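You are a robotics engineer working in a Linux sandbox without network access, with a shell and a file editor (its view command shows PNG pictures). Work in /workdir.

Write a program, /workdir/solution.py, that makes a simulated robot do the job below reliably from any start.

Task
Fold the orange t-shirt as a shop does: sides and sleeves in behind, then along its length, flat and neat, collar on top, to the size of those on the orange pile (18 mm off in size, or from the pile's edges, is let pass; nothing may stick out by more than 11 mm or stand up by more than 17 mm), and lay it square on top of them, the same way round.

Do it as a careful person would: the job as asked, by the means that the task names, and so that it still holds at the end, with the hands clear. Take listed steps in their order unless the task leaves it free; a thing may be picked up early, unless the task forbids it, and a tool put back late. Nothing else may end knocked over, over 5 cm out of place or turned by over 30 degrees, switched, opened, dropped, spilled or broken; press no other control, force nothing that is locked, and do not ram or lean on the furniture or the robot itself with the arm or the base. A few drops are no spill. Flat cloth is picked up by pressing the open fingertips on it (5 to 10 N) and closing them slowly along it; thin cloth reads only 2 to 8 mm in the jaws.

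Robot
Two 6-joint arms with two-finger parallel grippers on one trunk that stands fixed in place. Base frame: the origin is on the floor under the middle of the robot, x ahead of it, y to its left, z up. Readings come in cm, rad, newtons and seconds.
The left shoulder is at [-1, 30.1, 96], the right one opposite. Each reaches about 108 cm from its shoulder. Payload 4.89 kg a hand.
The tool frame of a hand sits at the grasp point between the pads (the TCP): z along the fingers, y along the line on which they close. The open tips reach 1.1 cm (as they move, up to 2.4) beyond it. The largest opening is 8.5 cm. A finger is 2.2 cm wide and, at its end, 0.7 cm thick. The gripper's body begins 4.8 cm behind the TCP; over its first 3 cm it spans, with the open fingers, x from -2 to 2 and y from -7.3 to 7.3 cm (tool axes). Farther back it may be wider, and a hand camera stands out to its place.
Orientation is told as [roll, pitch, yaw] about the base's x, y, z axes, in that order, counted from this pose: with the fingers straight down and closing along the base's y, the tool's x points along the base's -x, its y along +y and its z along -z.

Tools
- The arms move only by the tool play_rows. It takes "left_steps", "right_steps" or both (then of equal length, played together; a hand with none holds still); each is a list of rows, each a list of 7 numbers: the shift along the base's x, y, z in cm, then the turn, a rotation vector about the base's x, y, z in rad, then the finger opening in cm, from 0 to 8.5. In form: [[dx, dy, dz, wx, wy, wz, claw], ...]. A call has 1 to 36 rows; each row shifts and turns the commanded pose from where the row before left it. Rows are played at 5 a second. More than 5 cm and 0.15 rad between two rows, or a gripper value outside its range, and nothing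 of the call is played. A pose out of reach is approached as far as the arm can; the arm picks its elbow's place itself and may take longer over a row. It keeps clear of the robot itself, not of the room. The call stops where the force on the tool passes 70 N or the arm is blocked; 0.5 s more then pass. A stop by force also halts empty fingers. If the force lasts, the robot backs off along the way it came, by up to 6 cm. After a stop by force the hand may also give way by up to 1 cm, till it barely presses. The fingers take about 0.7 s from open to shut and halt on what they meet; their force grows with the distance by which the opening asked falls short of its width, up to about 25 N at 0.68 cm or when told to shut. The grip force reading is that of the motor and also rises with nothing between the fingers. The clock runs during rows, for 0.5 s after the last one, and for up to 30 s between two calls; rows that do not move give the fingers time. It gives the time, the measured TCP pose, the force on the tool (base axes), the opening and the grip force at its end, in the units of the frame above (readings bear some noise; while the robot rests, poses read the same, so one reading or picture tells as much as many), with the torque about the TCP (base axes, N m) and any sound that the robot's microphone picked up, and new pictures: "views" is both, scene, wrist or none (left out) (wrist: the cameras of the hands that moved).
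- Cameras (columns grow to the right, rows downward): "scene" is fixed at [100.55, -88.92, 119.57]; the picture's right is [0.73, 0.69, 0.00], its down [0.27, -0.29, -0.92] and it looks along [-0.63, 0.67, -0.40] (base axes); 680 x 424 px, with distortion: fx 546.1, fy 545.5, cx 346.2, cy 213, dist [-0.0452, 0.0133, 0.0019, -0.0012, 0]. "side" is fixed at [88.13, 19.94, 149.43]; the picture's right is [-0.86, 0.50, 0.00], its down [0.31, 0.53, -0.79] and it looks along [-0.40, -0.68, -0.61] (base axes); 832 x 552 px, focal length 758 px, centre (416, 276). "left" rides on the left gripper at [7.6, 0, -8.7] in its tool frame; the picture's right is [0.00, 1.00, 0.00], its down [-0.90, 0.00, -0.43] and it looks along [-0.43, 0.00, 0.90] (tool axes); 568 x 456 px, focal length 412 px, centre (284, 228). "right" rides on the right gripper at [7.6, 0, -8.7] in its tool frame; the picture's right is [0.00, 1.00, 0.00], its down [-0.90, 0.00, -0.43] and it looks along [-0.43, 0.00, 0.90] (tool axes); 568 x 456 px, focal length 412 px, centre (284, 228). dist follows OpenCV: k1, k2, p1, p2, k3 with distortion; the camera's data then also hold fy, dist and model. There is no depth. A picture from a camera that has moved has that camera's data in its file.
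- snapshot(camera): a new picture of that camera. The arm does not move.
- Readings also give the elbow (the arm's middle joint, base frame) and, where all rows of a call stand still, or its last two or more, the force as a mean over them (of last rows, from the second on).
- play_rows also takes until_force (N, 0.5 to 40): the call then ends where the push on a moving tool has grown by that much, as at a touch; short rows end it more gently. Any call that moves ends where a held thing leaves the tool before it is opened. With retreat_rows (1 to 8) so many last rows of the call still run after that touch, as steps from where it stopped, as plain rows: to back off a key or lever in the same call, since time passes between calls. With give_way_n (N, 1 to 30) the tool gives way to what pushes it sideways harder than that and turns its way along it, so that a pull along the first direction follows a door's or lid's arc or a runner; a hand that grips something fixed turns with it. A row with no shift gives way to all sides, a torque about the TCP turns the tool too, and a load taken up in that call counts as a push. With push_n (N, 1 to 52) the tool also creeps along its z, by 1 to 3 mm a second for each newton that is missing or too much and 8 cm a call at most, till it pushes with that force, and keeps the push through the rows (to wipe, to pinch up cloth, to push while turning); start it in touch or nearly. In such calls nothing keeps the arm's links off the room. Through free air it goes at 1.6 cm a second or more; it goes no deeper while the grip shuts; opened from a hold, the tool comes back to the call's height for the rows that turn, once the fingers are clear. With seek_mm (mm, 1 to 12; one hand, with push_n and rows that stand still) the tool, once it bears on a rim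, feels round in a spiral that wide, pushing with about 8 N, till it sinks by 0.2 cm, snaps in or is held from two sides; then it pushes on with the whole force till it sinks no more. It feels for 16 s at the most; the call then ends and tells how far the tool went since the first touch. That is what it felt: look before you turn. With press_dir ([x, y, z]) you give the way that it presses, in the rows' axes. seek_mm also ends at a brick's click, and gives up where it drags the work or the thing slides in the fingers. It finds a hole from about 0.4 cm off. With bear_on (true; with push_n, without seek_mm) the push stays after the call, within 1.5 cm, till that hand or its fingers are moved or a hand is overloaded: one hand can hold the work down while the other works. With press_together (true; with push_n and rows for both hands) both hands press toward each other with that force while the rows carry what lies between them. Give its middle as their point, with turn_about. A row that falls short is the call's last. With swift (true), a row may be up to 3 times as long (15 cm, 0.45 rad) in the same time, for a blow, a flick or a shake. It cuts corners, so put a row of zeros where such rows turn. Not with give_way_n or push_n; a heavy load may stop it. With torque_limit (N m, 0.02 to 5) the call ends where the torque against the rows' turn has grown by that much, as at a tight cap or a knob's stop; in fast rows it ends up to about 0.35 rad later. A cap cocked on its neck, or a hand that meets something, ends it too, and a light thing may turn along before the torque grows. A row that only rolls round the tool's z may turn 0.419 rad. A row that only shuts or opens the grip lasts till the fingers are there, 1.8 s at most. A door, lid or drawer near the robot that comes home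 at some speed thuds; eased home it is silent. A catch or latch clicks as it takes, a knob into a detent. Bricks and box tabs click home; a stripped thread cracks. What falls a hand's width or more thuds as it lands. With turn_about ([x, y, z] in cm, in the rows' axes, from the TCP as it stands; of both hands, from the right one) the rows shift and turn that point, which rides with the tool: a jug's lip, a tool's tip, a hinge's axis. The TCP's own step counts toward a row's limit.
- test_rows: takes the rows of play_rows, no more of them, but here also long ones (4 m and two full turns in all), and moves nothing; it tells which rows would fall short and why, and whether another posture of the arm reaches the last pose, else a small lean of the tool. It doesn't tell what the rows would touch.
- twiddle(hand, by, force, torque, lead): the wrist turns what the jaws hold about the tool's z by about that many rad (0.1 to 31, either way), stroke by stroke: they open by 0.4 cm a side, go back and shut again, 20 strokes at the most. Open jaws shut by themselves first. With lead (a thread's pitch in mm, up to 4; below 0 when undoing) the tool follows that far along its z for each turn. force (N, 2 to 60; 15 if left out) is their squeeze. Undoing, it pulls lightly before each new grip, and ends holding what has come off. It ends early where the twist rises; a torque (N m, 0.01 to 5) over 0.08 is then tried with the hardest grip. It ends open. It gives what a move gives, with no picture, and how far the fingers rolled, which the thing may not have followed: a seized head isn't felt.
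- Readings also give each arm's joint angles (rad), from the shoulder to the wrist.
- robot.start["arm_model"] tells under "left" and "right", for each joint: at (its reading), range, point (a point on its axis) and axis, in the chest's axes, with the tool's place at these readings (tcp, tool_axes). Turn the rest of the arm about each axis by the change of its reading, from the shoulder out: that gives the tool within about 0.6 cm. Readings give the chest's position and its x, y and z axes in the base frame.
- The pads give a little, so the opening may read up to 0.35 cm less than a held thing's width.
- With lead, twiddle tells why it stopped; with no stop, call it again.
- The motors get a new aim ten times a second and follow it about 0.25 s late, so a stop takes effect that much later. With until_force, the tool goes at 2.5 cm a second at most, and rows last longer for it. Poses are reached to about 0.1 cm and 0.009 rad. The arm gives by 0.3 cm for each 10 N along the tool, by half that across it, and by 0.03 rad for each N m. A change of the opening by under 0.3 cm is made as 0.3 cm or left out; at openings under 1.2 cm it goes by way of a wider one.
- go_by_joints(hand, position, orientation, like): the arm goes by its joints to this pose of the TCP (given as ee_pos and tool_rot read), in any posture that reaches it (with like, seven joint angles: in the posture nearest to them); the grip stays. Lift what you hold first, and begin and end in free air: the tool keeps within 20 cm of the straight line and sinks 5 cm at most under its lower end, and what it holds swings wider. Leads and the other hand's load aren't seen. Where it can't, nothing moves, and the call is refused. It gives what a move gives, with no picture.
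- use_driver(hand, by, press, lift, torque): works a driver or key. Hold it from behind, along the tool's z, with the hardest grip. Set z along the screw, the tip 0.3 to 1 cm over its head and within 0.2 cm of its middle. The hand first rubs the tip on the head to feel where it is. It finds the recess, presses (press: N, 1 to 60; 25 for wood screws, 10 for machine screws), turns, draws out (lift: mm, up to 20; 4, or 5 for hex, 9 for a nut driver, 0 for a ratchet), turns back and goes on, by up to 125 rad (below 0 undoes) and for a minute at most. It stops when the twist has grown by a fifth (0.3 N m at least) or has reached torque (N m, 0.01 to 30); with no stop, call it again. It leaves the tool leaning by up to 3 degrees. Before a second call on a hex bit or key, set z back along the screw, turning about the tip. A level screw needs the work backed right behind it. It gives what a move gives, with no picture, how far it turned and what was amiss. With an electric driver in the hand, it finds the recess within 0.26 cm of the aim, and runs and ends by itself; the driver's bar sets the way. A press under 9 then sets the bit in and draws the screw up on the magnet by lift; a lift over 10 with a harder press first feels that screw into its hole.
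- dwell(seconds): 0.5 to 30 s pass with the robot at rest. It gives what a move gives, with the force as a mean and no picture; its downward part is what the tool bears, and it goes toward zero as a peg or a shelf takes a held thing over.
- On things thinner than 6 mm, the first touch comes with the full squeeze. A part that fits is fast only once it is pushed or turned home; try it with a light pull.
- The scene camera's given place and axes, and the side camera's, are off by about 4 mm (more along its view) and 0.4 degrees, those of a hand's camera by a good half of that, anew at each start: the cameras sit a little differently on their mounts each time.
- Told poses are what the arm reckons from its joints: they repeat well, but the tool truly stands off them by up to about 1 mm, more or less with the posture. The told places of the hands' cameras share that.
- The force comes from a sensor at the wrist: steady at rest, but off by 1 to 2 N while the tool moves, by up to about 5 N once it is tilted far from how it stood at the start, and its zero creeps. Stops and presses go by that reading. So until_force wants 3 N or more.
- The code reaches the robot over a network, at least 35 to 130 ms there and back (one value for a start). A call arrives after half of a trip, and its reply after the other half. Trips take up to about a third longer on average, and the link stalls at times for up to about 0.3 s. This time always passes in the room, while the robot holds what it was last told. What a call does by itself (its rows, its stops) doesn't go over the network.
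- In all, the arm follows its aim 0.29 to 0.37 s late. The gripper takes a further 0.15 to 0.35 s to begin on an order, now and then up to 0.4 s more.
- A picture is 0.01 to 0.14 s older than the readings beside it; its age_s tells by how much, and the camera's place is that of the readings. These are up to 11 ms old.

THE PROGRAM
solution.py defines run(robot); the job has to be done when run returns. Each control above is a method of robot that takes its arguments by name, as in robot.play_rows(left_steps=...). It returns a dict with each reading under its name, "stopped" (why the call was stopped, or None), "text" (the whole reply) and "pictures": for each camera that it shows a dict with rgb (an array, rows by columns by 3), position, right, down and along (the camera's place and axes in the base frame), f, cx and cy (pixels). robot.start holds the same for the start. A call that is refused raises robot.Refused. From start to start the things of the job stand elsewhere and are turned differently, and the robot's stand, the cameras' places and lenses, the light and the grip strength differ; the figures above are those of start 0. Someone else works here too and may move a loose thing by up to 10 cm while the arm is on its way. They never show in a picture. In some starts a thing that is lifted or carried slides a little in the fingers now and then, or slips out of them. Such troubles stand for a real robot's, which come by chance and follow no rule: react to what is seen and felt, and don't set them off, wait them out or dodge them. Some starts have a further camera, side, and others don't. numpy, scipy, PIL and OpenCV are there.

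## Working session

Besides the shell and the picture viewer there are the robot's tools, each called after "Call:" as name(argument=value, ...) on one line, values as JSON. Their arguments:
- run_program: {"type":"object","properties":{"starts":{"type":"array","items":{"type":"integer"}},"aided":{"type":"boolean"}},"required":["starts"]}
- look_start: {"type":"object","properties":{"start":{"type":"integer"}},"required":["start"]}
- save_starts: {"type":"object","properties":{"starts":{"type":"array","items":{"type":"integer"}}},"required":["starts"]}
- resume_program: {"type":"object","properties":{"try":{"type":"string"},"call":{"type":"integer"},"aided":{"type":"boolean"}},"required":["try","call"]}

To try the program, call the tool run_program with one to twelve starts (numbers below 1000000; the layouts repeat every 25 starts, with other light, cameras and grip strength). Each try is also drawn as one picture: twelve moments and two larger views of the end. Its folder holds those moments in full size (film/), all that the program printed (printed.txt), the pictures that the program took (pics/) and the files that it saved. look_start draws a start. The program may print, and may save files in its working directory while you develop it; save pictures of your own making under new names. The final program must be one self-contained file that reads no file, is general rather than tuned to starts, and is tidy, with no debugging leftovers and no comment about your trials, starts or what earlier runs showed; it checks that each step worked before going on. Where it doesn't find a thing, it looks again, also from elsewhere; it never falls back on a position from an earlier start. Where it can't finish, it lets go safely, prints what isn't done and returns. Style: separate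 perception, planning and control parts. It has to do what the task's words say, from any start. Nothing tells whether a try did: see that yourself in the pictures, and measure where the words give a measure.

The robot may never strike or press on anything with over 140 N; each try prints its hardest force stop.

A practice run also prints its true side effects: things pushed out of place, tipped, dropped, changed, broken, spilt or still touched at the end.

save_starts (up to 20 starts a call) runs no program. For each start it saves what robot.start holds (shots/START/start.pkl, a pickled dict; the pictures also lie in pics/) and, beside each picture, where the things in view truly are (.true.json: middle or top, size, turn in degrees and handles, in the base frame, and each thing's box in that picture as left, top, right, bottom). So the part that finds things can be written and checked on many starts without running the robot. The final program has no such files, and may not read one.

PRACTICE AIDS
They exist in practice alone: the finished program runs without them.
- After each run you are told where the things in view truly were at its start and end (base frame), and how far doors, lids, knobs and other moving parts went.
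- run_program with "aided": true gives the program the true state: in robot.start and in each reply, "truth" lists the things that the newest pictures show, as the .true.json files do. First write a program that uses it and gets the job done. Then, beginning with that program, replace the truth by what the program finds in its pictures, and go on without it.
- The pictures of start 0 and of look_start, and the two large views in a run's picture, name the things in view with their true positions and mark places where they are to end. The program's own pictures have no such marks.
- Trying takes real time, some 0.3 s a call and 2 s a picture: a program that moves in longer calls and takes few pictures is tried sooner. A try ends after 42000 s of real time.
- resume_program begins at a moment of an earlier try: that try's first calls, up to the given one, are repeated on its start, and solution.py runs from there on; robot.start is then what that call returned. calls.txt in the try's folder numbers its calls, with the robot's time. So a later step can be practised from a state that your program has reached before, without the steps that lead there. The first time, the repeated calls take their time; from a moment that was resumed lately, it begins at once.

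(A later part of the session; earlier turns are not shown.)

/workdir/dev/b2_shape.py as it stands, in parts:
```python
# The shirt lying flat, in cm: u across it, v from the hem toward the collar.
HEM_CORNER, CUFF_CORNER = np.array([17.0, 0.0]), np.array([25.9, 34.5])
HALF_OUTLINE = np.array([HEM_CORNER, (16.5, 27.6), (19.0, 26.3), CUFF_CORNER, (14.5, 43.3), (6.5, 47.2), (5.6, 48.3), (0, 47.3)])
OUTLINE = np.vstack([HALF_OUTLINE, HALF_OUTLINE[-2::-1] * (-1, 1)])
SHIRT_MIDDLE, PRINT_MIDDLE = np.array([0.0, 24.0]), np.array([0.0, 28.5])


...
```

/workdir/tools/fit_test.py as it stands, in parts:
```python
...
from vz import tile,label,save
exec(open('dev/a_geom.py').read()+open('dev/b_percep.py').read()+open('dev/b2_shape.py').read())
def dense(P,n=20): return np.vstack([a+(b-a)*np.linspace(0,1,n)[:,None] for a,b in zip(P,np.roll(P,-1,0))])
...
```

```bash
cd /workdir && mkdir -p old/dev2 && cp dev/*.py old/dev2/ && python3 - <<'EOF'
import re
p='dev/b2_shape.py'; s=open(p).read()
s=s.replace("""HEM_CORNER, CUFF_CORNER = np.array([17.0, 0.0]), np.array([25.9, 34.5])
HALF_OUTLINE = np.array([HEM_CORNER, (16.5, 27.6), (19.0, 26.3), CUFF_CORNER, (14.5, 43.3), (6.5, 47.2), (5.6, 48.3), (0, 47.3)])
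OUTLINE = np.vstack([HALF_OUTLINE, HALF_OUTLINE[-2::-1] * (-1, 1)])
SHIRT_MIDDLE, PRINT_MIDDLE = np.array([0.0, 24.0]), np.array([0.0, 28.5])
""","""HEM_CORNER, CUFF_CORNER, COLLAR_CORNER = np.array([17.0, 0.0]), np.array([26.5, 34.0]), np.array([5.5, 46.4])
HALF_OUTLINE = np.array([HEM_CORNER, (16.5, 27.5), (19.3, 26.0), CUFF_CORNER, (14.5, 42.0), (6.4, 45.4), COLLAR_CORNER, (0, 45.1)])
OUTLINE = np.vstack([HALF_OUTLINE, HALF_OUTLINE[-2::-1] * (-1, 1)])
SHIRT_MIDDLE, PRINT_MIDDLE = np.array([0.0, 23.5]), np.array([0.0, 27.0])
MIRROR = np.array([-1, 1])
""")
open(p,'w').write(s)
EOF
python3 tools/fit_test.py runs/010_start4/raw05_side.png runs/010_start0/raw04_hem.png runs/006_start1/raw06_hem.png runs/006_start4/raw06_hem.png runs/008_start1/raw02_hem.png runs/010_start4/raw03_ends.png runs/010_start8/raw03_ends.png runs/010_start0/raw03_ends.png runs/010_start3/raw09_cuffs.png runs/010_start17/raw07_ends.png runs/006_start1/raw05_sleeves.png runs/006_start4/raw05_sleeves.png runs/006_start17/raw05_sleeves.png runs/006_start17/raw04_diag.png runs/006_start0/raw04_diag.png
```

```text
runs/010_start4/raw05_side.png 1.1 0.955 [np.float64(0.956), np.float64(0.955), np.float64(0.955), np.float64(0.831), np.float64(0.821), np.float64(0.821)] 1688.125
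runs/010_start0/raw04_hem.png 0.4 0.931 [np.float64(0.953), np.float64(0.953), np.float64(0.932), np.float64(0.854), np.float64(0.849), np.float64(0.843)] 1621.25
runs/006_start1/raw06_hem.png 0.3 0.842 [np.float64(0.889), np.float64(0.873), np.float64(0.865), np.float64(0.857), np.float64(0.85), np.float64(0.845)] 1413.3125
runs/006_start4/raw06_hem.png 0.4 0.813 [np.float64(0.886), np.float64(0.886), np.float64(0.848), np.float64(0.83), np.float64(0.823), np.float64(0.822)] 1335.0
runs/008_start1/raw02_hem.png 0.4 0.871 [np.float64(0.938), np.float64(0.888), np.float64(0.881), np.float64(0.852), np.float64(0.835), np.float64(0.824)] 1505.3125
runs/010_start4/raw03_ends.png 0.4 0.66 [np.float64(0.926), np.float64(0.926), np.float64(0.844), np.float64(0.833), np.float64(0.81), np.float64(0.795)] 1059.875
runs/010_start8/raw03_ends.png 0.3 0.648 [np.float64(0.907), np.float64(0.907), np.float64(0.828), np.float64(0.804), np.float64(0.803), np.float64(0.782)] 1021.8125
runs/010_start0/raw03_ends.png 0.4 0.641 [np.float64(0.847), np.float64(0.842), np.float64(0.836), np.float64(0.785), np.float64(0.758), np.float64(0.749)] 1014.0
runs/010_start3/raw09_cuffs.png 0.4 0.801 [np.float64(0.926), np.float64(0.825), np.float64(0.801), np.float64(0.785), np.float64(0.78), np.float64(0.779)] 1403.6875
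runs/010_start17/raw07_ends.png 0.4 0.73 [np.float64(0.949), np.float64(0.946), np.float64(0.869), np.float64(0.867), np.float64(0.809), np.float64(0.808)] 1120.625
runs/006_start1/raw05_sleeves.png 0.4 0.743 [np.float64(0.912), np.float64(0.841), np.float64(0.83), np.float64(0.822), np.float64(0.821), np.float64(0.818)] 1300.0
runs/006_start4/raw05_sleeves.png 0.3 0.718 [np.float64(0.921), np.float64(0.871), np.float64(0.868), np.float64(0.862), np.float64(0.825), np.float64(0.807)] 1143.625
runs/006_start17/raw05_sleeves.png 0.3 0.579 [np.float64(0.766), np.float64(0.753), np.float64(0.753), np.float64(0.753), np.float64(0.733), np.float64(0.712)] 826.875
runs/006_start17/raw04_diag.png 0.3 0.636 [np.float64(0.864), np.float64(0.861), np.float64(0.86), np.float64(0.86), np.float64(0.854), np.float64(0.791)] 904.75
runs/006_start0/raw04_diag.png 0.3 0.66 [np.float64(0.863), np.float64(0.861), np.float64(0.838), np.float64(0.838), np.float64(0.826), np.float64(0.811)] 899.8125
```

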